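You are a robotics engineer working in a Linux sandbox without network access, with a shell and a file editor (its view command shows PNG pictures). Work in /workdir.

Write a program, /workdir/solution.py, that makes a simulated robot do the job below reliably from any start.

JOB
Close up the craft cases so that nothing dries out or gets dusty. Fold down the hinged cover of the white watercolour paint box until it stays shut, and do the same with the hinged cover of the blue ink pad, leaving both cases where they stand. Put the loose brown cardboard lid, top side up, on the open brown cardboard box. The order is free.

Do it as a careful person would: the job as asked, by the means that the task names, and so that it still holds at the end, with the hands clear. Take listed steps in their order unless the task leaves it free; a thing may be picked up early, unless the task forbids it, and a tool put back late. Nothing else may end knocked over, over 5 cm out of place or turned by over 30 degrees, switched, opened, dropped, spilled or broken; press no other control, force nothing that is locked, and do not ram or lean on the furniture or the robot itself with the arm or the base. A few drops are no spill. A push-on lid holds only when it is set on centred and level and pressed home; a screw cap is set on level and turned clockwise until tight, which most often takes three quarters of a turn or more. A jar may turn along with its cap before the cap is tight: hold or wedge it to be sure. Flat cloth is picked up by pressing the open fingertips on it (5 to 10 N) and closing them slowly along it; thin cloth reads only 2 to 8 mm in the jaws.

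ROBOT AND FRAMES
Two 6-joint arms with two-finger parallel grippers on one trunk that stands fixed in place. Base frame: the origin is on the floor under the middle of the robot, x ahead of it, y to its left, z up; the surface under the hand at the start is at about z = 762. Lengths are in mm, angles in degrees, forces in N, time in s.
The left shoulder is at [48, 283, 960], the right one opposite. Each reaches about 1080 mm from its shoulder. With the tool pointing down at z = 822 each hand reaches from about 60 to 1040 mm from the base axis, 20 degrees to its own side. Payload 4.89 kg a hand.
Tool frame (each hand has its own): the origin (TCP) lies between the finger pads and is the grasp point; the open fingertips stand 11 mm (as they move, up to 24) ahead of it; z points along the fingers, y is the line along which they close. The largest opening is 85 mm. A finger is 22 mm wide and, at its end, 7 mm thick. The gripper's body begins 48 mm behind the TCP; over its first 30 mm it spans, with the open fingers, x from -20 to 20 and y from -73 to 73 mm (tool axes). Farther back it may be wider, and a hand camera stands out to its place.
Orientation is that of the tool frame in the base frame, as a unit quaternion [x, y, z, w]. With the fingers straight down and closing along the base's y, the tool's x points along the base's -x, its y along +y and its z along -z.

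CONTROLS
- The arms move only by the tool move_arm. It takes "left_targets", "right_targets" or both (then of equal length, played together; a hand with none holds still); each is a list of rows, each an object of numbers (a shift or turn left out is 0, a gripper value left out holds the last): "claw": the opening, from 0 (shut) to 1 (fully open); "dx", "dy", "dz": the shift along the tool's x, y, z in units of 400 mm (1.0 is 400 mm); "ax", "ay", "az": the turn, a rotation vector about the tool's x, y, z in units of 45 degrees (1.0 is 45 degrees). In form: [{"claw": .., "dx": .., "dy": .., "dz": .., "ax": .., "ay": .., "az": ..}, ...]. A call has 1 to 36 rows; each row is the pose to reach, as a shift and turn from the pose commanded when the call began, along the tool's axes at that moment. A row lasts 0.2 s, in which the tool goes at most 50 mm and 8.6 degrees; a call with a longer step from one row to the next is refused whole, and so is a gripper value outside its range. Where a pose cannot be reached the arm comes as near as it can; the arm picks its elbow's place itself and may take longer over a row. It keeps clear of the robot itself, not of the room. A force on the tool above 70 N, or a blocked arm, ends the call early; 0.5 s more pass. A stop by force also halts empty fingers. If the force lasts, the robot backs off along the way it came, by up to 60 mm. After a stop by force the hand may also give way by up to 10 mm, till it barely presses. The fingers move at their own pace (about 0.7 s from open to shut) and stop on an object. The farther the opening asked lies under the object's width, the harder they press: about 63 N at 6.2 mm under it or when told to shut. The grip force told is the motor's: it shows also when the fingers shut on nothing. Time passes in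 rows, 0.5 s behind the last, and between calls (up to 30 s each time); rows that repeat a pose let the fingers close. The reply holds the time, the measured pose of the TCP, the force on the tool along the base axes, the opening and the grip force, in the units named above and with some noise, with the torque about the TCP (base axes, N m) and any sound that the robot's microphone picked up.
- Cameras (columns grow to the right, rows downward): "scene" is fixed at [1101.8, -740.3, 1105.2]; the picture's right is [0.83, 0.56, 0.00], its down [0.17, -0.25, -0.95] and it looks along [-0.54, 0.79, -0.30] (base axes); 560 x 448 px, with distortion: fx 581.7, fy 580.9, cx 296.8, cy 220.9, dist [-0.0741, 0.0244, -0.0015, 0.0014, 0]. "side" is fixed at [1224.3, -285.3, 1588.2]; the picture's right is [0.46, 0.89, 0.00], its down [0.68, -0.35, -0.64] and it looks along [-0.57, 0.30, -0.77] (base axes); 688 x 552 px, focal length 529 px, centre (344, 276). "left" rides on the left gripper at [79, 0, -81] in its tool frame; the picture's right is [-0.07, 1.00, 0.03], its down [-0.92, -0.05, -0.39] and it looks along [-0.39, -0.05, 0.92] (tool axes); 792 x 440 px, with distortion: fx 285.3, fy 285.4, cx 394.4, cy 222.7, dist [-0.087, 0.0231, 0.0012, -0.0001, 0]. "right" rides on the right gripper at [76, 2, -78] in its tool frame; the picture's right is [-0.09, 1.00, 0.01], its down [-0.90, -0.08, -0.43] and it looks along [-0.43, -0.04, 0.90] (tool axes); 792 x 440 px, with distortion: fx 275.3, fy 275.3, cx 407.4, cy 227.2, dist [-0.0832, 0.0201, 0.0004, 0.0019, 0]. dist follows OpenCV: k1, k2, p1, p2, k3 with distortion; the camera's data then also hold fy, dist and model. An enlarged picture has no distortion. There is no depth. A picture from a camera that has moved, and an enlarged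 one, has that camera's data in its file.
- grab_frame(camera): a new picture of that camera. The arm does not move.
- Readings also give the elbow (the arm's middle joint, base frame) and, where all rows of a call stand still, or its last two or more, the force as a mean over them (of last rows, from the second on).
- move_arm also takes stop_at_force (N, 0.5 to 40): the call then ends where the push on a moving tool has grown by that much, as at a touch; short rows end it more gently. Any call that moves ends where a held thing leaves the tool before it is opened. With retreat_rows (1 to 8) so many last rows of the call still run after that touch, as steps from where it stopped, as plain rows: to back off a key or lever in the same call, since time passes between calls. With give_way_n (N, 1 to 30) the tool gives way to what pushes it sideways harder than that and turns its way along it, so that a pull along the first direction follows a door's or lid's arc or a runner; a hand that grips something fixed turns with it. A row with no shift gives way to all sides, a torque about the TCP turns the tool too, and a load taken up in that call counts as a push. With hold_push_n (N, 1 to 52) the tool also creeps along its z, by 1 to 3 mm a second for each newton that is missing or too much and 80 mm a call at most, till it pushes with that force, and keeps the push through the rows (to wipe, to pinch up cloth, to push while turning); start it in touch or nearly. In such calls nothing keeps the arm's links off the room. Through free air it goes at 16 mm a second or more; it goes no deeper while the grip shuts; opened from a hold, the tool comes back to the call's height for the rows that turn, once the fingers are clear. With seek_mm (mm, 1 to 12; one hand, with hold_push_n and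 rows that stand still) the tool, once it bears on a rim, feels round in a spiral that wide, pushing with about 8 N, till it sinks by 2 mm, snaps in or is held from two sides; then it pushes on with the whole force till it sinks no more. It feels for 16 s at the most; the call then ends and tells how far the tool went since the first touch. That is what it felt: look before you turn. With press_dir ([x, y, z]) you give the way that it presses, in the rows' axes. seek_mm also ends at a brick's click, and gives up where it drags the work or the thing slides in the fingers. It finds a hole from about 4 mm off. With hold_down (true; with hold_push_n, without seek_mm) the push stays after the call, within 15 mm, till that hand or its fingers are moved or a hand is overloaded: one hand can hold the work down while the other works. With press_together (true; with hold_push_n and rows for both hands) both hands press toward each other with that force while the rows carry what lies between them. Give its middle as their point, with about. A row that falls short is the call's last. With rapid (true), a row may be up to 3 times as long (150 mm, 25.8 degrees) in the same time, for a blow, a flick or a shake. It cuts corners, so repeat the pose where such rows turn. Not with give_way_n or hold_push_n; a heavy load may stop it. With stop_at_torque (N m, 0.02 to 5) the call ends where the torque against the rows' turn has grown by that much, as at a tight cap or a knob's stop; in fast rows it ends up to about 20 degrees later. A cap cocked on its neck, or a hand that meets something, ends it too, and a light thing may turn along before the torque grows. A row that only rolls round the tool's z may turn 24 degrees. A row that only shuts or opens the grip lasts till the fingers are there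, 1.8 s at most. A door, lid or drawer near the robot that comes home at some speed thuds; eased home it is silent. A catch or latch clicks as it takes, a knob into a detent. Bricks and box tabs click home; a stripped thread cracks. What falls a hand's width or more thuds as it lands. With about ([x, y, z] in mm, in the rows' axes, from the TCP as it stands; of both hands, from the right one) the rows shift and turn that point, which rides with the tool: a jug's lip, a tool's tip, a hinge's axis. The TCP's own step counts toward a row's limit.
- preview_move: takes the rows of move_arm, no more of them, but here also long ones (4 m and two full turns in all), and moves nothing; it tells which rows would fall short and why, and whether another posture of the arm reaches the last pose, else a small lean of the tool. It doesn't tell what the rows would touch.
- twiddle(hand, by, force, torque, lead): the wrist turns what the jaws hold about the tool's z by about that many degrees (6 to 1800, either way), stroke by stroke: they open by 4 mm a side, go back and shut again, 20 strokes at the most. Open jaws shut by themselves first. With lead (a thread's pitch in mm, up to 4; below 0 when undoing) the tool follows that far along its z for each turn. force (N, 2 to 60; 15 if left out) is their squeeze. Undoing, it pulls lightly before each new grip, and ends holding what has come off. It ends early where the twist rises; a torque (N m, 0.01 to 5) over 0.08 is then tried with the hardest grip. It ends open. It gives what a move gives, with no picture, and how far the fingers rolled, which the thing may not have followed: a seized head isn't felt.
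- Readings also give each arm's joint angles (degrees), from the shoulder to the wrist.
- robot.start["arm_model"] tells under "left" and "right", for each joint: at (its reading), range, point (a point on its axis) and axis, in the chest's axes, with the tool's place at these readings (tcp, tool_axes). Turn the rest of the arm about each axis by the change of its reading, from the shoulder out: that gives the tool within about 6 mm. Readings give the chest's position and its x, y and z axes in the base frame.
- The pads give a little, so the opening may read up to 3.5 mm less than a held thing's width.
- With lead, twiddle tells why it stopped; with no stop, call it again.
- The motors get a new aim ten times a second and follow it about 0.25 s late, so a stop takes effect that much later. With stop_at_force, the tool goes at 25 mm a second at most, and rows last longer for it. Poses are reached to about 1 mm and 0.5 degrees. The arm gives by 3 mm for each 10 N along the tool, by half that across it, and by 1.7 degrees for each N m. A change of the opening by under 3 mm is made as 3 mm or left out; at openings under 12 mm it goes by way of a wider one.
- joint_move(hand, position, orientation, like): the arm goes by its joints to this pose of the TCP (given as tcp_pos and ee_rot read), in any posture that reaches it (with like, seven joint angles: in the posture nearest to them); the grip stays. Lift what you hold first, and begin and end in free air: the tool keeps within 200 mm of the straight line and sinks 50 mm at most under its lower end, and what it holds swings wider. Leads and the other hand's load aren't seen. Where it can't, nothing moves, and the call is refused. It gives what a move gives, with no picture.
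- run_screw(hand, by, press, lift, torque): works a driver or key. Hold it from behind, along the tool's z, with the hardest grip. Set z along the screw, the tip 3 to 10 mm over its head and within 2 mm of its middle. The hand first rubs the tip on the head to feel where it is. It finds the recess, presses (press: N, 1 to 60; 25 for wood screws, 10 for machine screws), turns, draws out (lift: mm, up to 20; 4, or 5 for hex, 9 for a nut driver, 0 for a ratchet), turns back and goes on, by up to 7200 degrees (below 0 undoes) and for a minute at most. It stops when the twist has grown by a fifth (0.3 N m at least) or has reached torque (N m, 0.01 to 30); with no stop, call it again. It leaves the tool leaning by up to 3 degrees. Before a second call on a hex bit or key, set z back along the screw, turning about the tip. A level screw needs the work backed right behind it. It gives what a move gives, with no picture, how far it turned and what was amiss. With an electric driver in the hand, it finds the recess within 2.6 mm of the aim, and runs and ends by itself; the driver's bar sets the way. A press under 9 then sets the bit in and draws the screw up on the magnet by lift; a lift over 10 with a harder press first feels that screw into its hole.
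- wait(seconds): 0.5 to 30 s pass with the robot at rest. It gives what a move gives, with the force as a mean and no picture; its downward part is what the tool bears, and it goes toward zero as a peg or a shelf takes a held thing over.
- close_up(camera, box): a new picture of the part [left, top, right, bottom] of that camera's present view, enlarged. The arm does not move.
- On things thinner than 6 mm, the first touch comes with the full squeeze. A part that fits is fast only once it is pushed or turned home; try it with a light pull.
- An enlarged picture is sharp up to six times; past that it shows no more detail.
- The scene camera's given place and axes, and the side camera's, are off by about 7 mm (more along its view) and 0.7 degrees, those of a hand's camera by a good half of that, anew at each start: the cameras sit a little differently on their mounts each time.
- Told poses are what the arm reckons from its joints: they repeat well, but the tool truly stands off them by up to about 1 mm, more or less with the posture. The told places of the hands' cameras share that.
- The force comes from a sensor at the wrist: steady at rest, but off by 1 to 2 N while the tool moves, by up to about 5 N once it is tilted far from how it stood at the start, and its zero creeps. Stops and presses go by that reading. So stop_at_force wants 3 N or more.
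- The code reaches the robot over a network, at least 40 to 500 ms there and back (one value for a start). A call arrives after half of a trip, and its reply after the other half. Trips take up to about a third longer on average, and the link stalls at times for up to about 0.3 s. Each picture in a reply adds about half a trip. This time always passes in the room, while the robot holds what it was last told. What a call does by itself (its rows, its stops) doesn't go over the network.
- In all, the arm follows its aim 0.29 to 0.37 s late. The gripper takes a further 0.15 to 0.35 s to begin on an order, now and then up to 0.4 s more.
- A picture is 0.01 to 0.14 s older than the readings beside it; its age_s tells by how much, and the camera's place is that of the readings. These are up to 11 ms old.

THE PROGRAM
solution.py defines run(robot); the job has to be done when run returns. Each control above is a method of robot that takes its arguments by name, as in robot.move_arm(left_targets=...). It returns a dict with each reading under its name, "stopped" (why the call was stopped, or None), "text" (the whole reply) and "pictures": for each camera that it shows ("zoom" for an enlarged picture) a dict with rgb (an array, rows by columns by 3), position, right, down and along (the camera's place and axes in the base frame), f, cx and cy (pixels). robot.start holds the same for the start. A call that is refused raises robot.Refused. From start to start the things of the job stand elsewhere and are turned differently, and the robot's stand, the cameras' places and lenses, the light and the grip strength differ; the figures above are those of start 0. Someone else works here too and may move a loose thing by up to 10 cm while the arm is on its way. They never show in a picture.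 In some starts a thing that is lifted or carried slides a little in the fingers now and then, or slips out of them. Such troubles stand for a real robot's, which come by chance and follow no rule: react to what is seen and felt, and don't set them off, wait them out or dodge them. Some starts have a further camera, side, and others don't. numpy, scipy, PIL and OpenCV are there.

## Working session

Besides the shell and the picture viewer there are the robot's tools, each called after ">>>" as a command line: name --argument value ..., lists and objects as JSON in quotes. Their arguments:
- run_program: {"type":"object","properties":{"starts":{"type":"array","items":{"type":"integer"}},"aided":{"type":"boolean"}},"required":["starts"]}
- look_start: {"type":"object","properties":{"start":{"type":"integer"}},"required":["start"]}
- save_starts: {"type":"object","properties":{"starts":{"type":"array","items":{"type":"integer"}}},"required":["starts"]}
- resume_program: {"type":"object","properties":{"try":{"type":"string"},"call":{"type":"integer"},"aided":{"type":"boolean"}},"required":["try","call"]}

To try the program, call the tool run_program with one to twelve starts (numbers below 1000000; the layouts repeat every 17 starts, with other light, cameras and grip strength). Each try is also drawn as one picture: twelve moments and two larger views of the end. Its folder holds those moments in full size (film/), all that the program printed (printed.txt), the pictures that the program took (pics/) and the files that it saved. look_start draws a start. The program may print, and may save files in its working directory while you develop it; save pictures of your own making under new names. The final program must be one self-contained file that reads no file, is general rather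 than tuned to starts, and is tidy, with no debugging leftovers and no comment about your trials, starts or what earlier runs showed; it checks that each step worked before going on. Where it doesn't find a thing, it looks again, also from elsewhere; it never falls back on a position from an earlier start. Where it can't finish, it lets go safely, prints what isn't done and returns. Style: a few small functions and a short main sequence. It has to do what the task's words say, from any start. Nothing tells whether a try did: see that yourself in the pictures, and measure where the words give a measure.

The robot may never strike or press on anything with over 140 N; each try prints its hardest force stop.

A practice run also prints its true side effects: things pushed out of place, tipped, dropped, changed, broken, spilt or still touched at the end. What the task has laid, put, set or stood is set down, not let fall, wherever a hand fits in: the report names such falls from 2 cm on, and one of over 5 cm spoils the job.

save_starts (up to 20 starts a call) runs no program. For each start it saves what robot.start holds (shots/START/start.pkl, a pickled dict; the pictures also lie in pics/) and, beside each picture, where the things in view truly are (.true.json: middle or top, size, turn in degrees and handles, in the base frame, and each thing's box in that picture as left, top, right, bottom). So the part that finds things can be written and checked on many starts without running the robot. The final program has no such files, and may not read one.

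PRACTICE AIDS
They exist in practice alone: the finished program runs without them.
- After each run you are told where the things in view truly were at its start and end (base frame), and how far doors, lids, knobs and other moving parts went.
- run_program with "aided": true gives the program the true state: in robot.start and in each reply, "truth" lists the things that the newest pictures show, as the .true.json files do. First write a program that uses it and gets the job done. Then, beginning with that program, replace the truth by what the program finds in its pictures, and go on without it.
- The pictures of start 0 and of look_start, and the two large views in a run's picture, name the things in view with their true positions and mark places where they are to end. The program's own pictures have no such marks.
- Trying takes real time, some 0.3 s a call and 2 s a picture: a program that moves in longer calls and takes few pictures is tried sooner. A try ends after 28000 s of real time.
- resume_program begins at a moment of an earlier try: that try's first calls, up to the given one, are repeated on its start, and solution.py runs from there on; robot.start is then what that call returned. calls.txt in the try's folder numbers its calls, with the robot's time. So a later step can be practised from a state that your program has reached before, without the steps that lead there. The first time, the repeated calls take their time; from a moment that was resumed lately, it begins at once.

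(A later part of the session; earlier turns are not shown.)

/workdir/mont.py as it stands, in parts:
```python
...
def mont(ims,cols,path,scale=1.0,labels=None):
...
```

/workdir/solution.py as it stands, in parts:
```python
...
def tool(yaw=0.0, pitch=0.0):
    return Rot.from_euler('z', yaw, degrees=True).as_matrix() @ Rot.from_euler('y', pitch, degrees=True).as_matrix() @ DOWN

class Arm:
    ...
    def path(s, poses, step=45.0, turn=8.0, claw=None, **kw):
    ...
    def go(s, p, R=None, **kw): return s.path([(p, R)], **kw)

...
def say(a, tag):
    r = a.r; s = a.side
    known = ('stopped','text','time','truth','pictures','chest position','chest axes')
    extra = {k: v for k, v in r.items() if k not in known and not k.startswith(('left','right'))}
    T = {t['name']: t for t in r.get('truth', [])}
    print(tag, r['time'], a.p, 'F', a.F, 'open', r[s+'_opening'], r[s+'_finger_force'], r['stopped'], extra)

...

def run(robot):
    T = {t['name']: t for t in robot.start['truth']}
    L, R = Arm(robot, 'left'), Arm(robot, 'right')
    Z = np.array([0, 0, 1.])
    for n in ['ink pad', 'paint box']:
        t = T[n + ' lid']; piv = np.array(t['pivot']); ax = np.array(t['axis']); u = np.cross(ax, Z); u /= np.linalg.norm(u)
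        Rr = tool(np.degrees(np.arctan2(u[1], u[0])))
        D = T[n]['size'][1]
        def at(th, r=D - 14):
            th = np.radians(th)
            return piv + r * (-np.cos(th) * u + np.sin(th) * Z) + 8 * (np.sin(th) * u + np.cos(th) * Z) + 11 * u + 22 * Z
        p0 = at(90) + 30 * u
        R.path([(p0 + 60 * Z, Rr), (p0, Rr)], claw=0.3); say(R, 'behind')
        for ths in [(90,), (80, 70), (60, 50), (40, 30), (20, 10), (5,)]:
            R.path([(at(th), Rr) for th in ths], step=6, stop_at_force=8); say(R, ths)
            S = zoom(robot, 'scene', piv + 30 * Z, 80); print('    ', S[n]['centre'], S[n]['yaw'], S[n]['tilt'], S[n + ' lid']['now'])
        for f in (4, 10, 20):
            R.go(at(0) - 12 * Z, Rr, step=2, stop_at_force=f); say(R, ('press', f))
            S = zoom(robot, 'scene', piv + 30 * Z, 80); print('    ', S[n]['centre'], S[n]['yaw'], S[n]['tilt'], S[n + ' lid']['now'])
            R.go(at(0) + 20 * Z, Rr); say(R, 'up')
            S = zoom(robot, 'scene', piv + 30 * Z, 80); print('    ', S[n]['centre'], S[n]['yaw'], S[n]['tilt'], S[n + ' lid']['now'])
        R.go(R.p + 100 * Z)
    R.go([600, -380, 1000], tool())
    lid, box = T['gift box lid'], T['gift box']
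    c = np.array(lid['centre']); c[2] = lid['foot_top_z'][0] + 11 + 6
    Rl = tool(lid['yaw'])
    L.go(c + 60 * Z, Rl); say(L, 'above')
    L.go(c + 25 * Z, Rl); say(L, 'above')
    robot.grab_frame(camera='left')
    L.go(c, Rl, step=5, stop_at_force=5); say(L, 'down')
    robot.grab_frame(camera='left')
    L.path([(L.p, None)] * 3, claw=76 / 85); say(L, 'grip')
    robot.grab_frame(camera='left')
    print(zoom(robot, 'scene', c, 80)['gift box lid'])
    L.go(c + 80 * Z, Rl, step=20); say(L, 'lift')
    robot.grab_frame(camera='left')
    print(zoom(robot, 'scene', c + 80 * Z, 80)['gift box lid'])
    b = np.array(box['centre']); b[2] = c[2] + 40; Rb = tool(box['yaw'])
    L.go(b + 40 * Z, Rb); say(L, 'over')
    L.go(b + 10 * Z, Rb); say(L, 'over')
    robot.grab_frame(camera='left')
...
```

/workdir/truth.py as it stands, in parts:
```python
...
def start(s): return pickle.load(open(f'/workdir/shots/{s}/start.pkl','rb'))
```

>>> run_program --starts '[0]' --aided true

```text
start 0: the program ran to its end; ended at 75 s after 75 calls; force stops 0; side effects: none; picture: runs/004_start0/film.png
truly, at the start (base frame, mm): gift box lid middle [810.0, 427.0, 770.0], turned -83.0 degrees; gift box middle [818.0, 57.0, 782.0], turned -8.0 degrees; ink pad lid middle [832.0, -368.0, 805.0], turned to 100.2 degrees (shut 0.0, open 180.0); paint box lid middle [850.0, -119.0, 803.0], turned to 100.5 degrees (shut 0.0, open 180.0); ink pad middle [786.0, -364.0, 769.0], turned -95.0 degrees; pen cap middle [959.0, 229.0, 768.0], turned -176.0 degrees; felt pen middle [955.0, 283.0, 769.0], turned -176.0 degrees; paint box middle [806.0, -115.0, 768.0], turned -95.0 degrees
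truly, at the end (base frame, mm): gift box lid middle [811.0, 426.0, 770.0], turned -83.0 degrees; gift box middle [818.0, 57.0, 782.0], turned -8.0 degrees; ink pad lid middle [785.0, -364.0, 776.0], turned to -0.0 degrees (shut 0.0, open 180.0); paint box lid middle [805.0, -115.0, 776.0], turned to -0.0 degrees (shut 0.0, open 180.0); paint box middle [807.0, -115.0, 768.0], turned -94.0 degrees; pen cap middle [959.0, 229.0, 768.0], turned -176.0 degrees; ink pad middle [787.0, -364.0, 769.0], turned -95.0 degrees; peg's sprung half middle [1037.0, 210.0, 774.0], turned to -0.0 degrees (shut 0.0, open 14.0); clothes peg middle [1041.0, 216.0, 767.0], turned -123.0 degrees; paper strip middle [1084.0, 21.0, 763.0], its own corners [[1232.0, -3.0, 764.0], [944.0, 70.0, 765.0], [937.0, 44.0, 764.0], [1224.0, -28.0, 764.0]], 100% lying open; felt pen middle [955.0, 283.0, 769.0], turned -176.0 degrees; paper strip middle [1088.0, 30.0, 763.0], its own corners [[1237.0, 28.0, 765.0], [941.0, 55.0, 763.0], [939.0, 29.0, 764.0], [1235.0, 7.0, 765.0]], 100% lying open; folded paper strip middle [1029.0, -116.0, 766.0], its own corners [[920.0, -134.0, 763.0], [1074.0, -126.0, 765.0], [1108.0, -95.0, 766.0], [921.0, -106.0, 763.0]], 94% lying open; paper strip middle [1093.0, 84.0, 763.0], its own corners [[1242.0, 81.0, 764.0], [946.0, 110.0, 764.0], [944.0, 84.0, 764.0], [1240.0, 58.0, 763.0]], 100% lying open; paper strip middle [1088.0, 95.0, 763.0], its own corners [[1234.0, 113.0, 764.0], [939.0, 99.0, 764.0], [941.0, 73.0, 765.0], [1238.0, 86.0, 763.0]], 100% lying open; paper strip middle [1091.0, 58.0, 763.0], its own corners [[1240.0, 57.0, 764.0], [944.0, 83.0, 764.0], [942.0, 58.0, 763.0], [1237.0, 31.0, 763.0]], 100% lying open
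truly, parts that move: ink pad lid turns from 0 (shut) to 180 (open) degrees: 100.2 at the start, -0 to 100.2 on the way, -0 at the end; paint box lid turns from 0 (shut) to 180 (open) degrees: 100.5 at the start, -0 to 100.5 on the way, -0 at the end; glue stick knob turns from 0 (shut) to 360 (open) degrees: -0 at the start, -0 to -0 on the way, -0 at the end; lamp switch turns from -12 (shut) to 12 (open) degrees: 12 at the start, 12 to 12 on the way, 12 at the end; peg's sprung half turns from 0 (shut) to 14 (open) degrees: -0 at the start, -0 to -0 on the way, -0 at the end; peg's sprung half turns from 0 (shut) to 14 (open) degrees: -0 at the start, -0 to -0 on the way, -0 at the end; peg's sprung half turns from 0 (shut) to 14 (open) degrees: -0 at the start, -0 to -0 on the way, -0 at the end
row 13 (right hand)': "the force on the tool changed by as much as was asked; the commanded pose now lies on the row's line, as far along as the tool got"}
     [806.0, -115.0, 768.0] -94.0 0 3.2
up 43.6 [ 793.2 -115.1  819.7] F [ 0.3 -0.5  0. ] open 25.2 0.1 None {}
     [806.0, -115.0, 768.0] -94.0 0 3.4
('press', 20) 47.5 [ 795.1 -113.9  803.3] F [-0.7 -0.4  3. ] open 25.6 0.0 stopped in row 16 (right hand): the force on the tool changed by as much as was asked; the commanded pose now lies on the row's line, as far along as the tool got {'heard': 'click', 'stopped in row 16 (right hand)': "the force on the tool changed by as much as was asked; the commanded pose now lies on the row's line, as far along as the tool got"}
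     [807.0, -114.0, 768.0] -94.0 0 -0.0
up 48.5 [ 793.3 -114.9  820. ] F [-0.5 -0.2 -0.1] open 25.2 0.1 None {}
     [807.0, -115.0, 768.0] -94.0 0 -0.0
above 55.8 [810.3 427.8 839.2] F [-0.2 -0.2  0.2] open 85.2 0.0 None {}
above 56.7 [809.8 426.8 803.8] F [0.5 0.1 0.6] open 85.2 0.1 None {}
down 58.5 [810.3 427.4 778.8] F [-0.1 -0.1  0.2] open 85.2 0.1 None {}
grip 60.3 [810.4 427.4 779. ] F [-0.3  0.   0.8] open 77.6 4.8 None {}
{'name': 'gift box lid', 'centre': [810.0, 427.0, 770.0], 'size': [108.0, 78.0, 16.0], 'yaw': -83.0, 'tilt': 0, 'foot_top_z': [762.0, 778.0]}
lift 62.5 [809.6 426.  859.2] F [ 0.3 -0.1 -0.2] open 76.4 0.0 stopped in row 5 (left hand): the held thing left the tool; the commanded pose is now the measured one {'stopped in row 5 (left hand)': 'the held thing left the tool; the commanded pose is now the measured one'}
{'name': 'gift box lid', 'centre': [811.0, 426.0, 770.0], 'size': [108.0, 78.0, 16.0], 'yaw': -83.0, 'tilt': 0, 'foot_top_z': [762.0, 778.0]}
over 65.4 [817.6  56.4 858.7] F [0.2 0.2 0.1] open 76.4 0.2 None {}
over 66.2 [818.9  57.7 830.7] F [-0.1 -0.1  0.2] open 76.4 0.1 None {}
{'name': 'gift box lid', 'centre': [811.0, 426.0, 770.0], 'size': [108.0, 78.0, 16.0], 'yaw': -83.0, 'tilt': 0, 'foot_top_z': [762.0, 778.0]}
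set 70.4 [817.6  56.6 798.4] F [0.3 0.5 0.3] open 76.4 0.1 None {}
{'name': 'gift box lid', 'centre': [811.0, 426.0, 770.0], 'size': [108.0, 78.0, 16.0], 'yaw': -83.0, 'tilt': 0, 'foot_top_z': [762.0, 778.0]}
open 72.3 [817.6  56.6 798.4] F [0.2 0.4 0.4] open 85.2 0.1 None {}
away 74.3 [818.3  58.  918.2] F [ 0.   0.1 -0.1] open 85.2 0.1 None {}
{'name': 'gift box lid', 'centre': [811.0, 426.0, 770.0], 'size': [108.0, 78.0, 16.0], 'yaw': -83.0, 'tilt': 0, 'foot_top_z': [762.0, 778.0]}
```

```bash
cd /workdir; sed "s/the force on the tool changed by as much as was asked; the commanded pose now lies on the row's line, as far along as the tool got/FORCE/g" runs/004_start0/printed.txt | head -56;  python3 -c "
import glob,cv2; from mont import *
f=sorted(glob.glob('runs/004_start0/pics/*zoom*.png'))
g=sorted(glob.glob('runs/004_start0/pics/*left*.png'))
mont([cv2.imread(f[i])[:,:,::-1] for i in (0,2,7,11,13,19,22,23,24)],3,'v/a.jpg')
mont([cv2.imread(x)[:,:,::-1] for x in g[1:7]],2,'v/b.jpg')"
```

```text
behind 2.5 [ 869.1 -370.3  851.9] F [0.3 0.1 0.3] open 25.2 0.0 None {}
(90,) 4.3 [ 838.7 -368.8  851.6] F [ 0.1 -0.1  0. ] open 25.2 0.0 None {}
     [786.0, -364.0, 769.0] -95.0 0 89.2
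(80, 70) 6.0 [ 818.1 -367.1  851.6] F [ 0.3 -0.1  0.2] open 25.2 0.1 None {}
     [786.0, -364.0, 769.0] -95.0 0 68.6
(60, 50) 7.6 [ 798.3 -365.1  842.7] F [ 0.3 -0.1 -0.1] open 25.2 0.1 None {}
     [786.0, -364.0, 769.0] -95.0 0 45.1
(40, 30) 9.2 [ 783.6 -364.   828.9] F [ 0.4 -0.1  0.3] open 25.2 0.0 None {}
     [786.0, -364.0, 769.0] -95.0 0 3.5
(20, 10) 10.9 [ 773.7 -363.   810.8] F [-0.1 -0.4  0.1] open 25.2 0.1 None {}
     [786.0, -364.0, 769.0] -95.0 0 3.2
(5,) 11.9 [ 771.7 -363.1  805.6] F [0.  0.2 3.2] open 25.6 0.1 None {}
     [785.0, -365.0, 769.0] -95.0 0 2.7
('press', 4) 13.5 [ 771.5 -363.   803.4] F [ 0.3 -0.2  0.5] open 25.2 0.0 stopped in row 4 (right hand): FORCE {'heard': 'click', 'stopped in row 4 (right hand)': "FORCE"}
     [786.0, -365.0, 769.0] -95.0 0 -0.0
up 14.5 [ 770.8 -363.4  820. ] F [-0.6 -0.3 -0.2] open 25.2 0.0 None {}
     [786.0, -365.0, 769.0] -95.0 0 -0.0
('press', 10) 17.9 [ 771.6 -363.3  803.2] F [-0.1  0.3  1.5] open 25.2 0.0 stopped in row 14 (right hand): FORCE {'stopped in row 14 (right hand)': "FORCE"}
     [786.0, -365.0, 769.0] -95.0 0 -0.0
up 19.1 [ 771.  -363.2  819.8] F [-0.1 -0.1  0.1] open 25.2 0.0 None {}
     [786.0, -365.0, 769.0] -95.0 0 -0.0
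('press', 20) 22.9 [ 772.1 -363.1  803.1] F [ 0.  -0.2  3.6] open 25.6 0.1 stopped in row 15 (right hand): FORCE {'stopped in row 15 (right hand)': "FORCE"}
     [787.0, -364.0, 769.0] -95.0 0 -0.0
up 23.9 [ 770.7 -362.8  819. ] F [ 0.3 -0.1 -0.2] open 25.2 0.0 None {}
     [787.0, -364.0, 769.0] -95.0 0 -0.0
behind 27.5 [ 887.2 -121.2  848.7] F [0.5 0.2 0.3] open 25.6 0.1 None {}
(90,) 29.4 [ 858.2 -119.9  849. ] F [ 0.1 -0.5  0.2] open 25.2 0.0 None {}
     [806.0, -115.0, 768.0] -95.0 0 90.6
(80, 70) 30.9 [ 838.6 -117.4  848. ] F [ 0.3  0.1 -0.4] open 25.2 0.1 None {}
     [806.0, -115.0, 768.0] -94.0 0 69.6
(60, 50) 32.7 [ 819.9 -116.8  841.5] F [ 0.4 -0.1  0. ] open 25.2 0.1 None {}
     [806.0, -115.0, 768.0] -94.0 0 20.2
(40, 30) 34.4 [ 805.7 -115.5  828.2] F [ 0.3 -0.1  0.3] open 25.2 0.0 None {}
     [806.0, -115.0, 768.0] -94.0 0 3.4
(20, 10) 36.0 [ 796.1 -114.1  810.5] F [0.4 0.  0. ] open 25.2 0.1 None {}
     [806.0, -115.0, 768.0] -94.0 0 3.4
(5,) 37.0 [ 795.2 -114.4  806.4] F [-0.1  0.5  3.3] open 25.2 0.1 None {}
     [806.0, -115.0, 768.0] -94.0 0 3.3
('press', 4) 38.4 [ 795.1 -114.4  806.3] F [ 0.3 -0.2  2.2] open 25.6 0.0 stopped in row 3 (right hand): FORCE {'stopped in row 3 (right hand)': "FORCE"}
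     [806.0, -115.0, 768.0] -94.0 0 3.2
up 39.4 [ 794.6 -114.4  819.5] F [ 0.4  0.2 -0.3] open 25.2 0.1 None {}
     [806.0, -115.0, 768.0] -94.0 0 3.4
('press', 10) 42.6 [ 794.7 -114.2  806.2] F [-0.3 -0.2  3. ] open 25.6 0.4 stopped in row 13 (right hand): FORCE {'stopped in row 13 (right hand)': "FORCE"}
     [806.0, -115.0, 768.0] -94.0 0 3.2
up 43.6 [ 793.2 -115.1  819.7] F [ 0.3 -0.5  0. ] open 25.2 0.1 None {}
     [806.0, -115.0, 768.0] -94.0 0 3.4
('press', 20) 47.5 [ 795.1 -113.9  803.3] F [-0.7 -0.4  3. ] open 25.6 0.0 stopped in row 16 (right hand): FORCE {'heard': 'click', 'stopped in row 16 (right hand)': "FORCE"}
     [807.0, -114.0, 768.0] -94.0 0 -0.0
up 48.5 [ 793.3 -114.9  820. ] F [-0.5 -0.2 -0.1] open 25.2 0.1 None {}
     [807.0, -115.0, 768.0] -94.0 0 -0.0
above 55.8 [810.3 427.8 839.2] F [-0.2 -0.2  0.2] open 85.2 0.0 None {}
above 56.7 [809.8 426.8 803.8] F [0.5 0.1 0.6] open 85.2 0.1 None {}
down 58.5 [810.3 427.4 778.8] F [-0.1 -0.1  0.2] open 85.2 0.1 None {}
grip 60.3 [810.4 427.4 779. ] F [-0.3  0.   0.8] open 77.6 4.8 None {}
{'name': 'gift box lid', 'centre': [810.0, 427.0, 770.0], 'size': [108.0, 78.0, 16.0], 'yaw': -83.0, 'tilt': 0, 'foot_top_z': [762.0, 778.0]}
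lift 62.5 [809.6 426.  859.2] F [ 0.3 -0.1 -0.2] open 76.4 0.0 stopped in row 5 (left hand): the held thing left the tool; the commanded pose is now the measured one {'stopped in row 5 (left hand)': 'the held thing left the tool; the commanded pose is now the measured one'}
```

View /workdir/v/a.jpg

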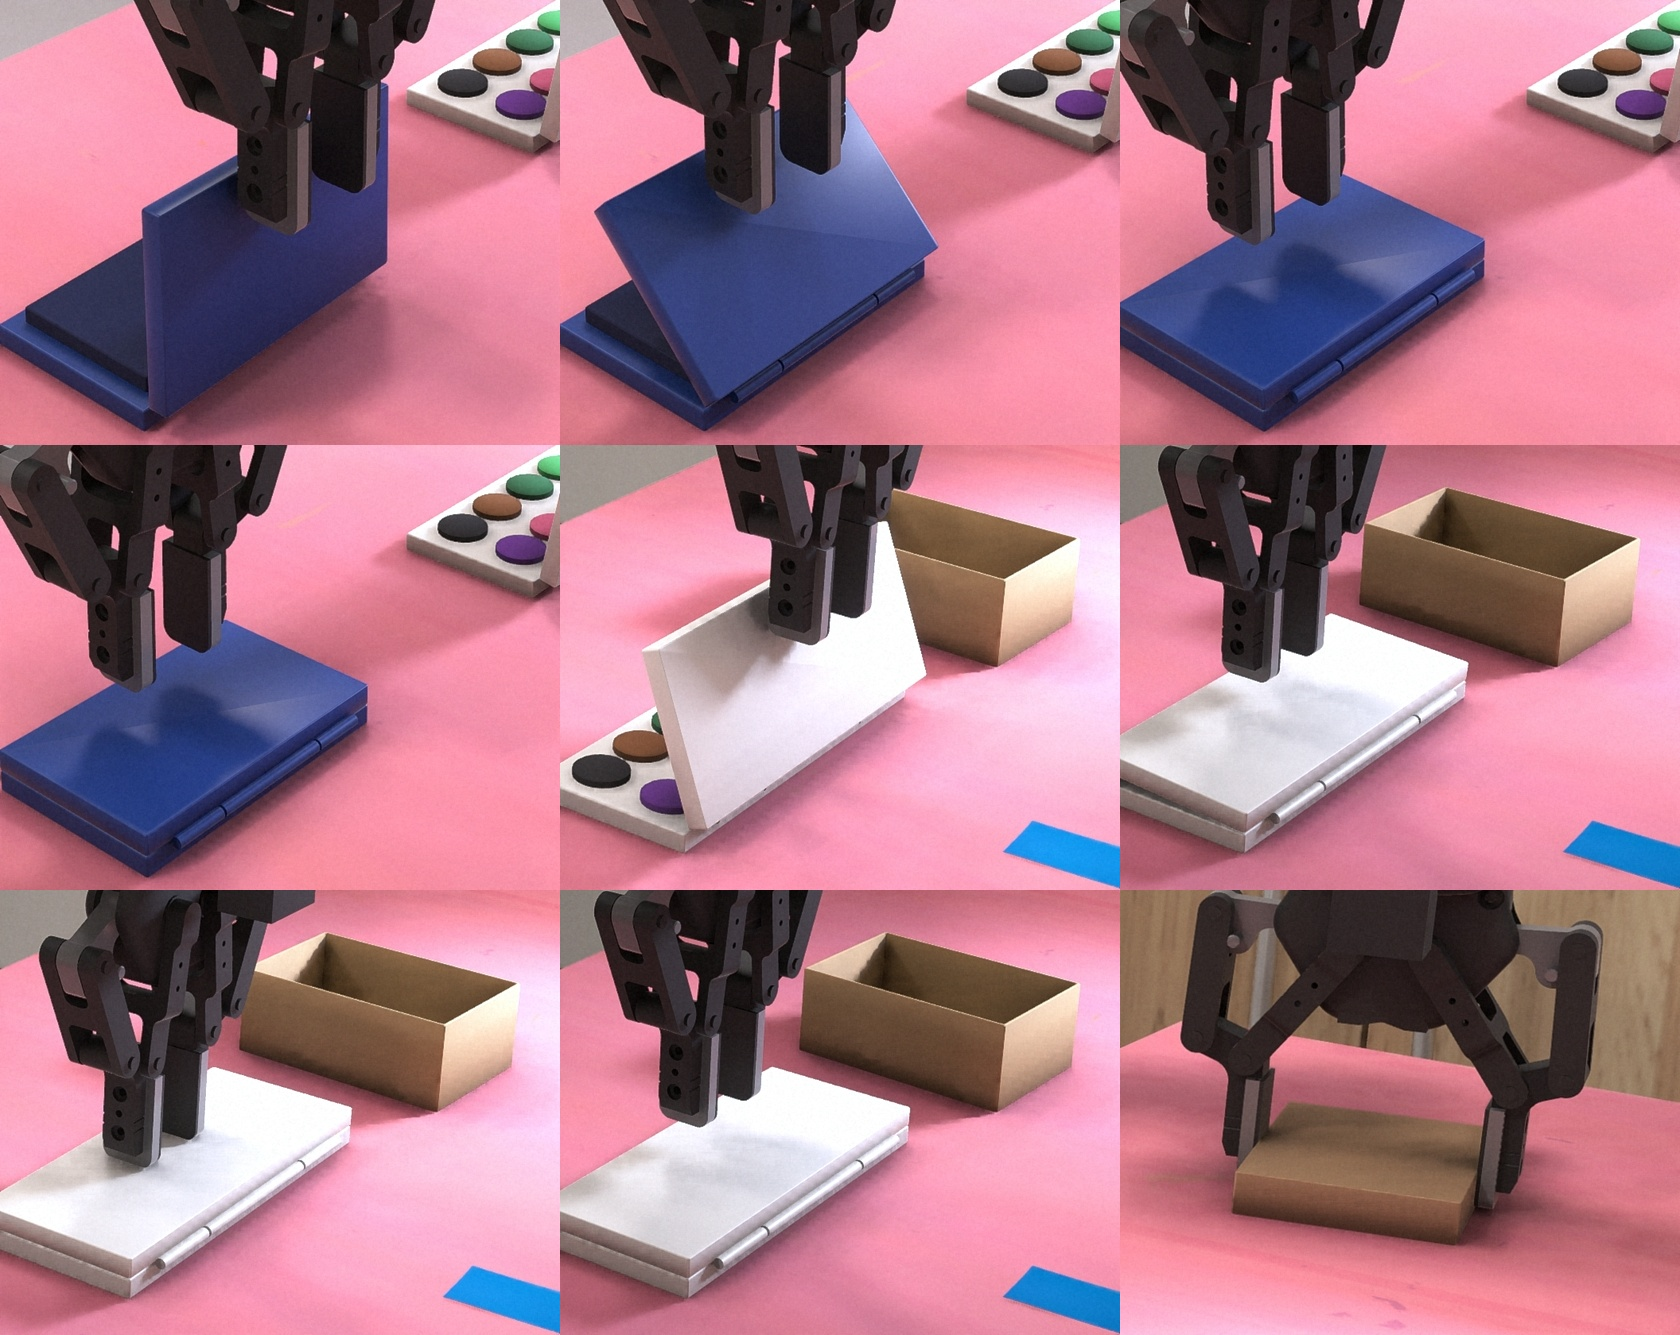

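View /workdir/v/b.jpg

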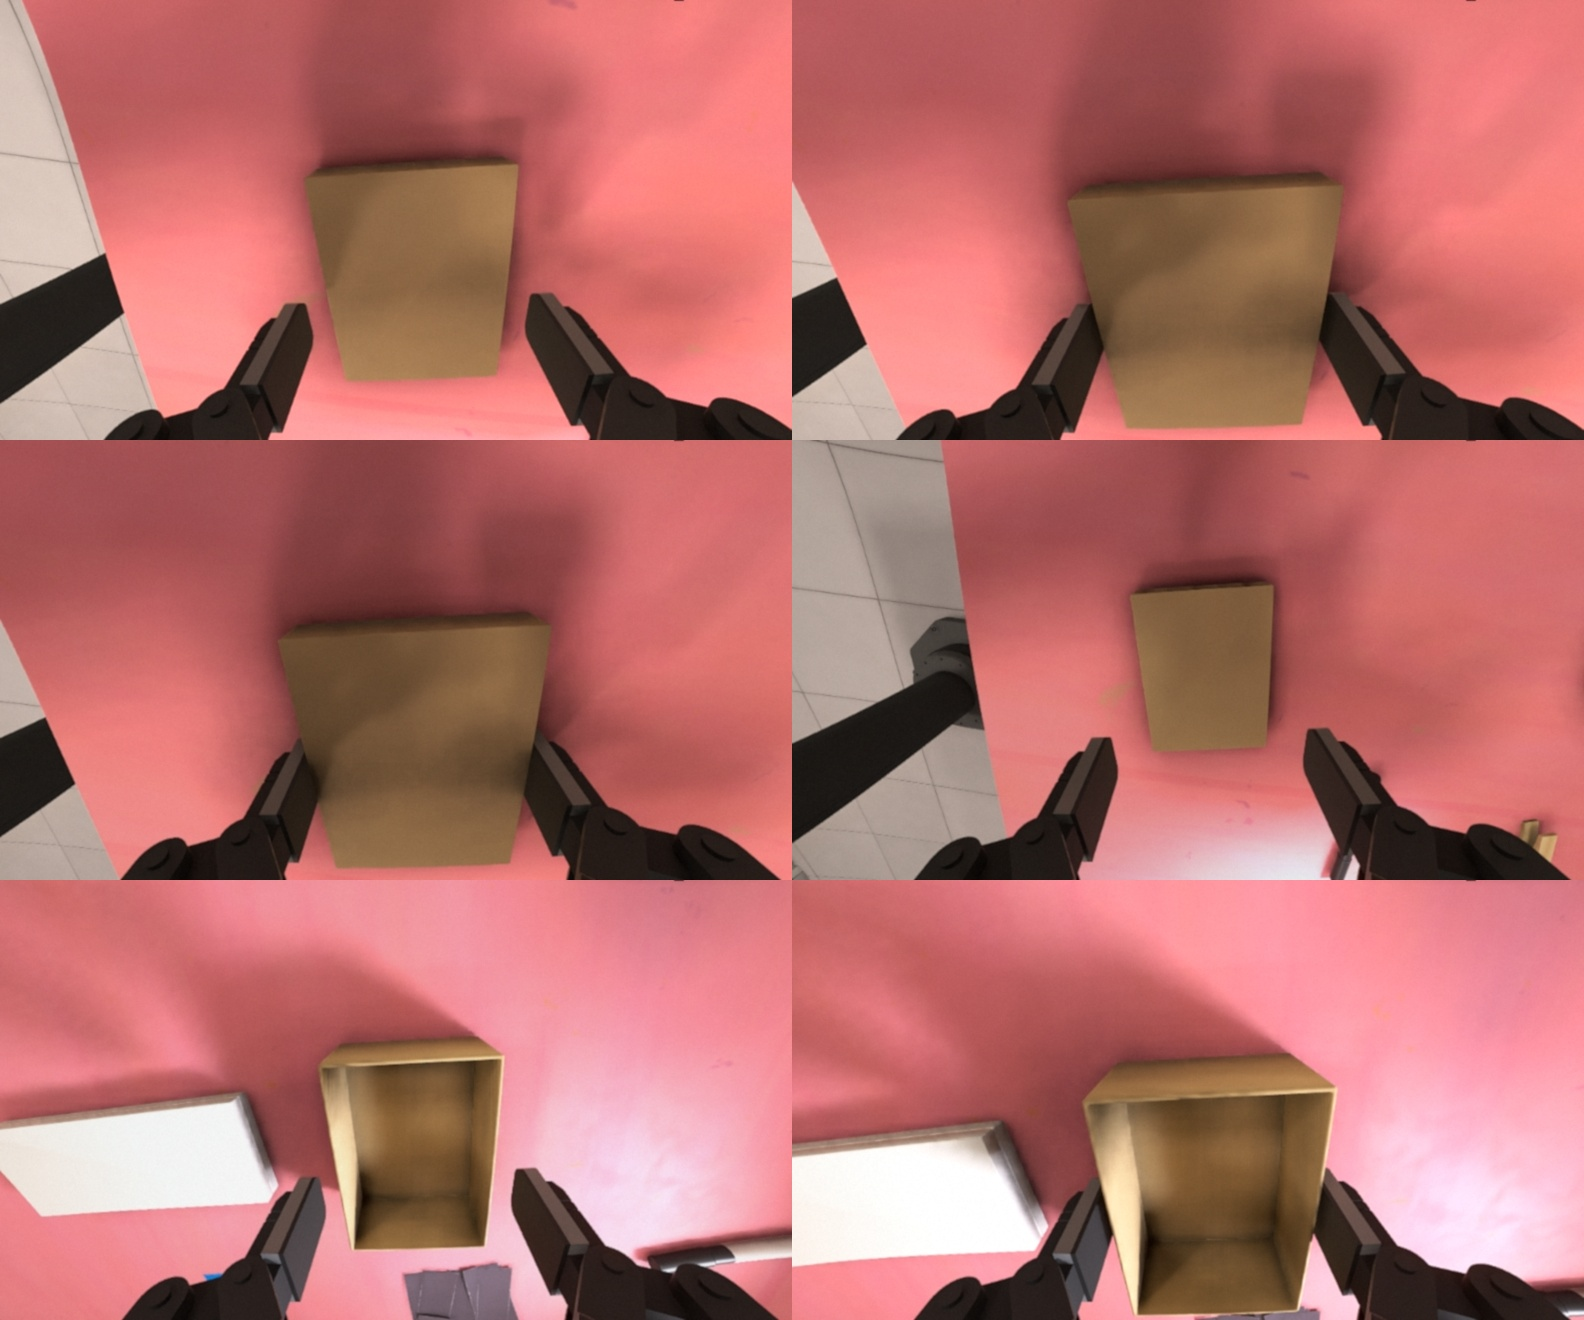

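```bash
cd /workdir; python3 - <<'E'
s=open('solution.py').read()
s=s[:s.index('def run')]
open('aid.py','w').write(s)
s+='''
def run(robot):
    T = {t['name']: t for t in robot.start['truth']}
    L, R = Arm(robot, 'left'), Arm(robot, 'right')
    Z = np.array([0, 0, 1.])
    lid, box = T['gift box lid'], T['gift box']
    c = np.array(lid['centre']); c[2] = lid['foot_top_z'][0] + 11 + 6
    w = lambda a: (a + 90) % 180 - 90
    Rl = tool(w(lid['yaw']))
    def tr():
        t = {t['name']: t for t in robot.grab_frame(camera='left')['truth']}
        for n in ('gift box lid', 'gift box'):
            if n in t: print('    ', n, t[n]['centre'], t[n]['yaw'], t[n]['tilt'], t[n]['foot_top_z'])
    L.go(c + 60 * Z, Rl)
    L.go(c + 25 * Z, Rl)
    L.go(c - 10 * Z, Rl, step=3, stop_at_force=4); say(L, 'touch')
    print('table', lid['foot_top_z'][0])
    L.go(c, Rl)
    for o in (76, 73):
        L.path([(L.p, None)] * 3, claw=1)
        L.path([(L.p, None)] * 3, claw=o / 85); say(L, ('grip', o))
    for o in (75, 74):
        L.path([(L.p, None)] * 3, claw=1)
        L.path([(L.p, None)] * 3, claw=o / 85); say(L, ('grip', o))
    L.go(c + 80 * Z, Rl, step=20); say(L, 'lift'); tr()
    b = np.array(box['centre']); b[2] = c[2] + 40; Rb = tool(w(box['yaw']))
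    R.go([600, -450, 1000], tool())
    L.go(b + 40 * Z, Rb); say(L, 'over')
    L.go(b + 10 * Z, Rb); say(L, 'over'); tr()
    L.go(b - 20 * Z, Rb, step=2, stop_at_force=4); say(L, 'set'); tr()
    L.path([(L.p, None)] * 3, claw=1); say(L, 'open')
    L.go(b + 100 * Z, Rb, step=20); say(L, 'away'); tr()
'''
open('solution.py','w').write(s)
E
```

```text
(no output)
```

>>> run_program --starts '[0,1]' --aided true

```text
start 0: the program ran to its end; ended at 36 s after 23 calls; force stops 0; side effects: box lid broken; picture: runs/005_start0/film.png
truly, at the start (base frame, mm): gift box lid middle [810.0, 427.0, 770.0], turned -83.0 degrees; gift box middle [818.0, 57.0, 782.0], turned -8.0 degrees; ink pad lid middle [832.0, -368.0, 805.0], turned to 100.2 degrees (shut 0.0, open 180.0); paint box lid middle [850.0, -119.0, 803.0], turned to 100.5 degrees (shut 0.0, open 180.0); ink pad middle [786.0, -364.0, 769.0], turned -95.0 degrees; pen cap middle [959.0, 229.0, 768.0], turned -176.0 degrees; felt pen middle [955.0, 283.0, 769.0], turned -176.0 degrees; paint box middle [806.0, -115.0, 768.0], turned -95.0 degrees
truly, at the end (base frame, mm): gift box lid middle [809.0, 428.0, 770.0], turned -83.0 degrees; gift box middle [818.0, 57.0, 782.0], turned -8.0 degrees; ink pad lid middle [832.0, -368.0, 805.0], turned to 100.2 degrees (shut 0.0, open 180.0); paint box lid middle [850.0, -119.0, 803.0], turned to 100.5 degrees (shut 0.0, open 180.0); paint box middle [806.0, -115.0, 768.0], turned -95.0 degrees; pen cap middle [959.0, 229.0, 768.0], turned -176.0 degrees; peg's sprung half middle [1037.0, 210.0, 774.0], turned to -0.0 degrees (shut 0.0, open 14.0); ink pad middle [786.0, -364.0, 769.0], turned -95.0 degrees; clothes peg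 middle [1041.0, 216.0, 767.0], turned -123.0 degrees; paper strip middle [1084.0, 21.0, 763.0], its own corners [[1232.0, -3.0, 764.0], [944.0, 70.0, 765.0], [937.0, 44.0, 764.0], [1224.0, -28.0, 764.0]], 100% lying open; felt pen middle [955.0, 283.0, 769.0], turned -176.0 degrees; paper strip middle [1088.0, 30.0, 763.0], its own corners [[1237.0, 28.0, 765.0], [941.0, 55.0, 763.0], [939.0, 29.0, 764.0], [1235.0, 7.0, 765.0]], 100% lying open; folded paper strip middle [1029.0, -116.0, 766.0], its own corners [[920.0, -134.0, 763.0], [1074.0, -126.0, 765.0], [1108.0, -95.0, 766.0], [921.0, -106.0, 763.0]], 94% lying open; paper strip middle [1093.0, 84.0, 763.0], its own corners [[1242.0, 81.0, 764.0], [946.0, 110.0, 764.0], [944.0, 84.0, 764.0], [1240.0, 58.0, 763.0]], 100% lying open; paper strip middle [1088.0, 95.0, 763.0], its own corners [[1234.0, 113.0, 764.0], [939.0, 99.0, 764.0], [941.0, 73.0, 765.0], [1238.0, 86.0, 763.0]], 100% lying open; paper strip middle [1091.0, 58.0, 763.0], its own corners [[1240.0, 57.0, 764.0], [944.0, 83.0, 764.0], [942.0, 58.0, 763.0], [1237.0, 31.0, 763.0]], 100% lying open
truly, parts that move: ink pad lid turns from 0 (shut) to 180 (open) degrees: 100.2 at the start, 100.2 to 100.2 on the way, 100.2 at the end; paint box lid turns from 0 (shut) to 180 (open) degrees: 100.5 at the start, 100.5 to 100.5 on the way, 100.5 at the end; lamp switch turns from -12 (shut) to 12 (open) degrees: 12 at the start, 12 to 12 on the way, 12 at the end; peg's sprung half turns from 0 (shut) to 14 (open) degrees: -0 at the start, -0 to -0 on the way, -0 at the end; peg's sprung half turns from 0 (shut) to 14 (open) degrees: -0 at the start, -0 to -0 on the way, -0 at the end; peg's sprung half turns from 0 (shut) to 14 (open) degrees: -0 at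 the start, -0 to -0 on the way, -0 at the end
touch 6.9 [810.1 426.9 773.9] F [-0.3  0.3  1.4] open 85.2 0.2 stopped in row 13 (left hand): the force on the tool changed by as much as was asked; the commanded pose now lies on the row's line, as far along as the tool got {'stopped in row 13 (left hand)': "the force on the tool changed by as much as was asked; the commanded pose now lies on the row's line, as far along as the tool got"}
table 762.0
('grip', 76) 11.0 [809.5 427.3 778.7] F [0.1 0.3 0.1] open 76.0 0.0 stopped in row 3 (left hand): the held thing left the tool; the commanded pose is now the measured one {'heard': 'crack', 'stopped in row 3 (left hand)': 'the held thing left the tool; the commanded pose is now the measured one'}
('grip', 73) 14.4 [809.5 427.3 778.8] F [0.1 0.2 0.1] open 73.2 0.2 None {}
('grip', 75) 17.7 [809.5 427.3 778.9] F [0.2 0.3 0.1] open 75.2 0.1 None {}
('grip', 74) 21.0 [809.5 427.3 778.9] F [0.  0.1 0. ] open 74.0 0.2 None {}
lift 22.7 [809.8 427.2 858.8] F [-0.1 -0.1 -0.1] open 74.0 0.0 None {}
     gift box lid [809.0, 428.0, 770.0] -83.0 0 [762.0, 778.0]
     gift box [818.0, 57.0, 782.0] -8.0 0 [762.0, 802.0]
over 27.1 [816.9  55.5 860.1] F [-0.4  0.5  0.2] open 74.0 0.0 None {}
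over 28.0 [818.   57.4 828.9] F [0.3 0.  0.5] open 74.0 0.0 None {}
     gift box lid [809.0, 428.0, 770.0] -83.0 0 [762.0, 778.0]
     gift box [818.0, 57.0, 782.0] -8.0 0 [762.0, 802.0]
set 31.8 [818.1  57.5 799.3] F [-0.1  0.3  0.6] open 74.0 0.0 None {}
     gift box lid [809.0, 428.0, 770.0] -83.0 0 [762.0, 778.0]
     gift box [818.0, 57.0, 782.0] -8.0 0 [762.0, 802.0]
open 33.6 [818.1  57.5 799.2] F [-0.1  0.1  0.5] open 85.2 0.1 None {}
away 35.5 [818.4  57.3 918.2] F [ 0.2  0.1 -0.3] open 85.2 0.0 None {}
     gift box lid [809.0, 428.0, 770.0] -83.0 0 [762.0, 778.0]
     gift box [818.0, 57.0, 782.0] -8.0 0 [762.0, 802.0]

start 1: the program ran to its end; ended at 36 s after 23 calls; force stops 0; side effects: none; picture: runs/005_start1/film.png
truly, at the start (base frame, mm): gift box lid middle [810.0, 596.0, 776.0], turned -128.0 degrees; gift box middle [714.0, 382.0, 788.0], turned -125.0 degrees; ink pad lid middle [873.0, -247.0, 811.0], turned to 100.2 degrees (shut 0.0, open 180.0); paint box lid middle [846.0, 1.0, 808.0], turned to 100.4 degrees (shut 0.0, open 180.0); ink pad middle [826.0, -252.0, 775.0], turned -85.0 degrees; paint box middle [803.0, -3.0, 774.0], turned -85.0 degrees
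truly, at the end (base frame, mm): gift box lid middle [714.0, 382.0, 804.0], turned -124.0 degrees; gift box middle [714.0, 382.0, 788.0], turned -124.0 degrees; ink pad lid middle [873.0, -247.0, 811.0], turned to 100.2 degrees (shut 0.0, open 180.0); paint box lid middle [846.0, 1.0, 808.0], turned to 100.4 degrees (shut 0.0, open 180.0); felt pen middle [880.0, 415.0, 775.0], turned -166.0 degrees; pen cap middle [893.0, 363.0, 774.0], turned -166.0 degrees; peg's sprung half middle [1050.0, 381.0, 779.0], turned to -0.0 degrees (shut 0.0, open 14.0); clothes peg middle [1045.0, 385.0, 773.0], turned -43.0 degrees; ink pad middle [826.0, -252.0, 775.0], turned -85.0 degrees; paper strip middle [1042.0, 271.0, 769.0], its own corners [[1175.0, 332.0, 770.0], [899.0, 235.0, 769.0], [908.0, 210.0, 769.0], [1184.0, 307.0, 769.0]], 100% lying open; paper strip middle [1043.0, 253.0, 769.0], its own corners [[1184.0, 296.0, 770.0], [896.0, 232.0, 770.0], [903.0, 206.0, 771.0], [1193.0, 271.0, 769.0]], 100% lying open; paper strip middle [1050.0, 244.0, 769.0], its own corners [[1197.0, 267.0, 770.0], [901.0, 243.0, 770.0], [903.0, 218.0, 770.0], [1200.0, 244.0, 769.0]], 100% lying open; lamp switch middle [1011.0, 610.0, 796.0], turned to 12.0 degrees (shut -12.0, open 12.0); paper strip middle [1053.0, 217.0, 769.0], its own corners [[1200.0, 243.0, 770.0], [903.0, 217.0, 770.0], [906.0, 191.0, 769.0], [1202.0, 217.0, 769.0]], 100% lying open; paper strip middle [1055.0, 189.0, 769.0], its own corners [[1202.0, 214.0, 771.0], [906.0, 188.0, 769.0], [908.0, 162.0, 770.0], [1204.0, 192.0, 771.0]], 100% lying open; paint box middle [803.0, -3.0, 774.0], turned -85.0 degrees
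truly, parts that move: ink pad lid turns from 0 (shut) to 180 (open) degrees: 100.2 at the start, 100.2 to 100.2 on the way, 100.2 at the end; paint box lid turns from 0 (shut) to 180 (open) degrees: 100.4 at the start, 100.4 to 100.4 on the way, 100.4 at the end; lamp switch turns from -12 (shut) to 12 (open) degrees: 12 at the start, 12 to 12 on the way, 12 at the end; peg's sprung half turns from 0 (shut) to 14 (open) degrees: -0 at the start, -0 to -0 on the way, -0 at the end; lamp head turns from -20 (shut) to 70 (open) degrees: 27.6 at the start, 27.6 to 27.6 on the way, 27.6 at the end; peg's sprung half turns from 0 (shut) to 14 (open) degrees: -0 at the start, -0 to -0 on the way, -0 at the end; peg's sprung half turns from 0 (shut) to 14 (open) degrees: -0 at the start, -0 to -0 on the way, -0 at the end
touch 7.0 [810.9 596.6 779.3] F [-0.4 -0.5  2. ] open 85.0 0.5 stopped in row 12 (left hand): the force on the tool changed by as much as was asked; the commanded pose now lies on the row's line, as far along as the tool got {'stopped in row 12 (left hand)': "the force on the tool changed by as much as was asked; the commanded pose now lies on the row's line, as far along as the tool got"}
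table 768.0
('grip', 76) 12.0 [810.  595.9 785.3] F [0.1 0.3 0.7] open 76.3 15.6 stopped in row 3 (left hand): the held thing left the tool; the commanded pose is now the measured one {'stopped in row 3 (left hand)': 'the held thing left the tool; the commanded pose is now the measured one'}
('grip', 73) 15.8 [810.  595.9 785.7] F [0.2 0.4 0. ] open 76.6 18.7 None {}
('grip', 75) 19.2 [810.  595.8 786.1] F [-0.2 -0.3  1. ] open 77.3 11.3 None {}
('grip', 74) 22.7 [810.1 595.8 785.5] F [-0.1  0.2  0.5] open 77.3 13.3 None {}
lift 24.2 [810.6 596.4 865. ] F [ 0.8 -0.5 -0.6] open 77.3 12.8 None {}
     gift box lid [811.0, 596.0, 856.0] -128.0 0 [848.0, 864.0]
     gift box [714.0, 382.0, 788.0] -125.0 0 [768.0, 808.0]
over 27.9 [714.3 381.5 865. ] F [-0.3 -0.2 -0.2] open 77.3 13.4 None {}
over 28.9 [713.5 381.6 835.6] F [-0.1 -0.4  1. ] open 77.3 12.5 None {}
     gift box lid [714.0, 382.0, 826.0] -125.0 0 [818.0, 835.0]
     gift box [714.0, 382.0, 788.0] -125.0 0 [768.0, 808.0]
set 31.3 [714.4 382.2 824.4] F [ 0.6 -0.3  0.2] open 77.3 12.8 stopped in row 9 (left hand): the force on the tool changed by as much as was asked; the commanded pose now lies on the row's line, as far along as the tool got {'stopped in row 9 (left hand)': "the force on the tool changed by as much as was asked; the commanded pose now lies on the row's line, as far along as the tool got"}
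     gift box lid [714.0, 382.0, 816.0] -125.0 2 [805.0, 826.0]
     gift box [714.0, 382.0, 788.0] -124.0 0 [768.0, 808.0]
open 33.5 [714.4 382.2 824.6] F [ 0.3 -0.5  0.3] open 85.0 0.0 None {}
away 35.5 [713.9 381.9 924.8] F [ 0.1  0.  -0.1] open 85.0 0.0 None {}
     gift box lid [714.0, 382.0, 804.0] -124.0 0 [796.0, 812.0]
     gift box [714.0, 382.0, 788.0] -124.0 0 [768.0, 808.0]
```

View /workdir/runs/005_start0/film.png

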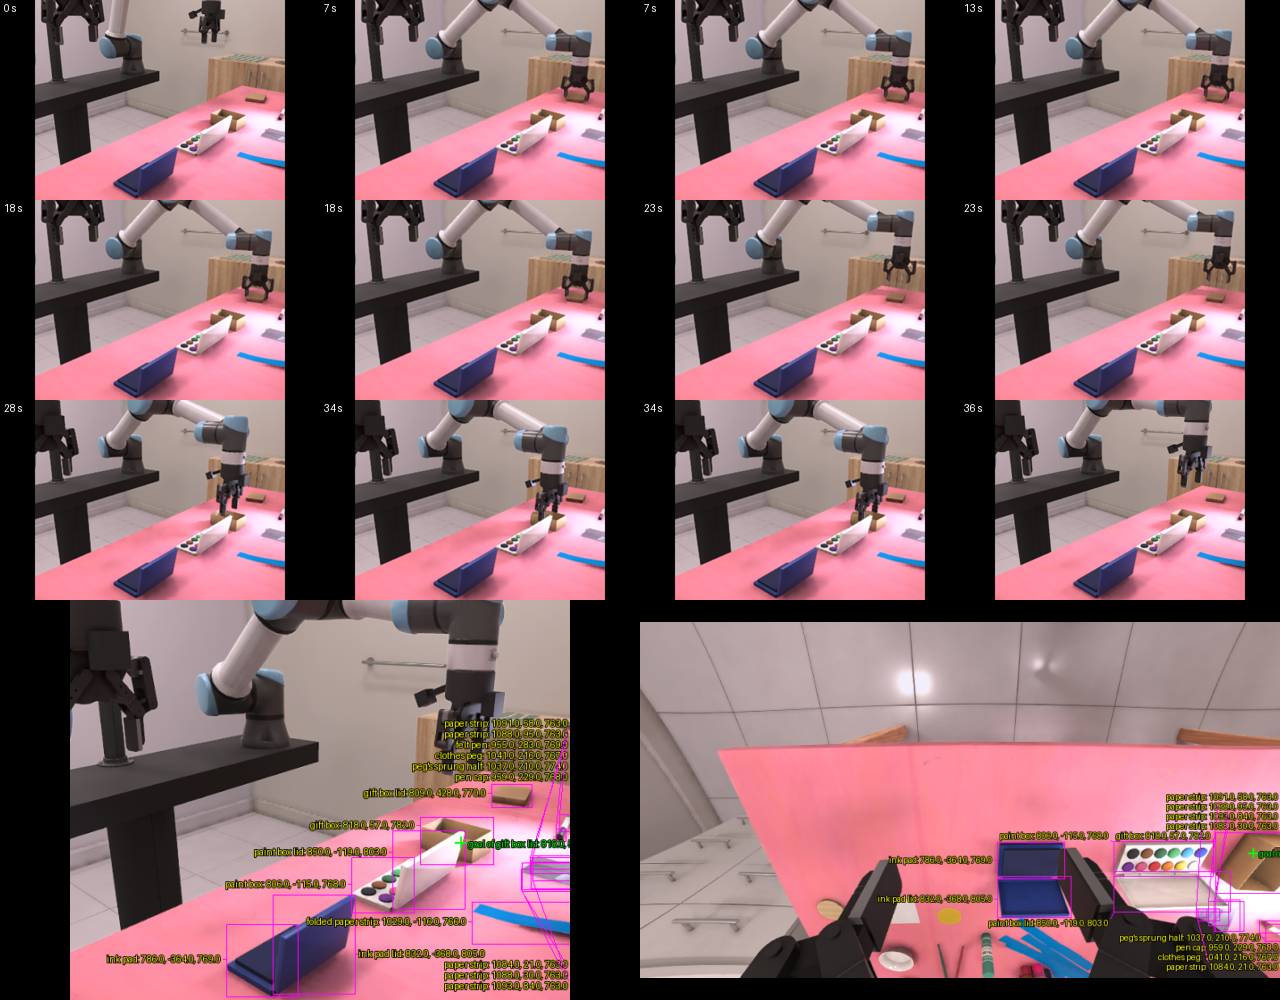

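```bash
cd /workdir; ls runs/005_start0/film runs/005_start0/pics; python3 -c "
import glob,cv2; from mont import *
g=sorted(glob.glob('runs/005_start0/pics/*left*.png'))[1:2]+sorted(glob.glob('runs/005_start1/pics/*left*.png'))[2:]
mont([cv2.imread(x)[:,:,::-1] for x in g],2,'v/b.jpg')"
```

```text
runs/005_start0/film:
00_0s.png
01_7s.png
02_7s.png
03_13s.png
04_18s.png
05_18s.png
06_23s.png
07_23s.png
08_28s.png
09_34s.png
10_34s.png
11_36s.png

runs/005_start0/pics:
000_left.json
000_left.png
000_right.json
000_right.png
000_scene.json
000_scene.png
000_side.json
000_side.png
017_left.json
017_left.png
023_left.json
023_left.png
025_left.json
025_left.png
029_left.json
029_left.png
```

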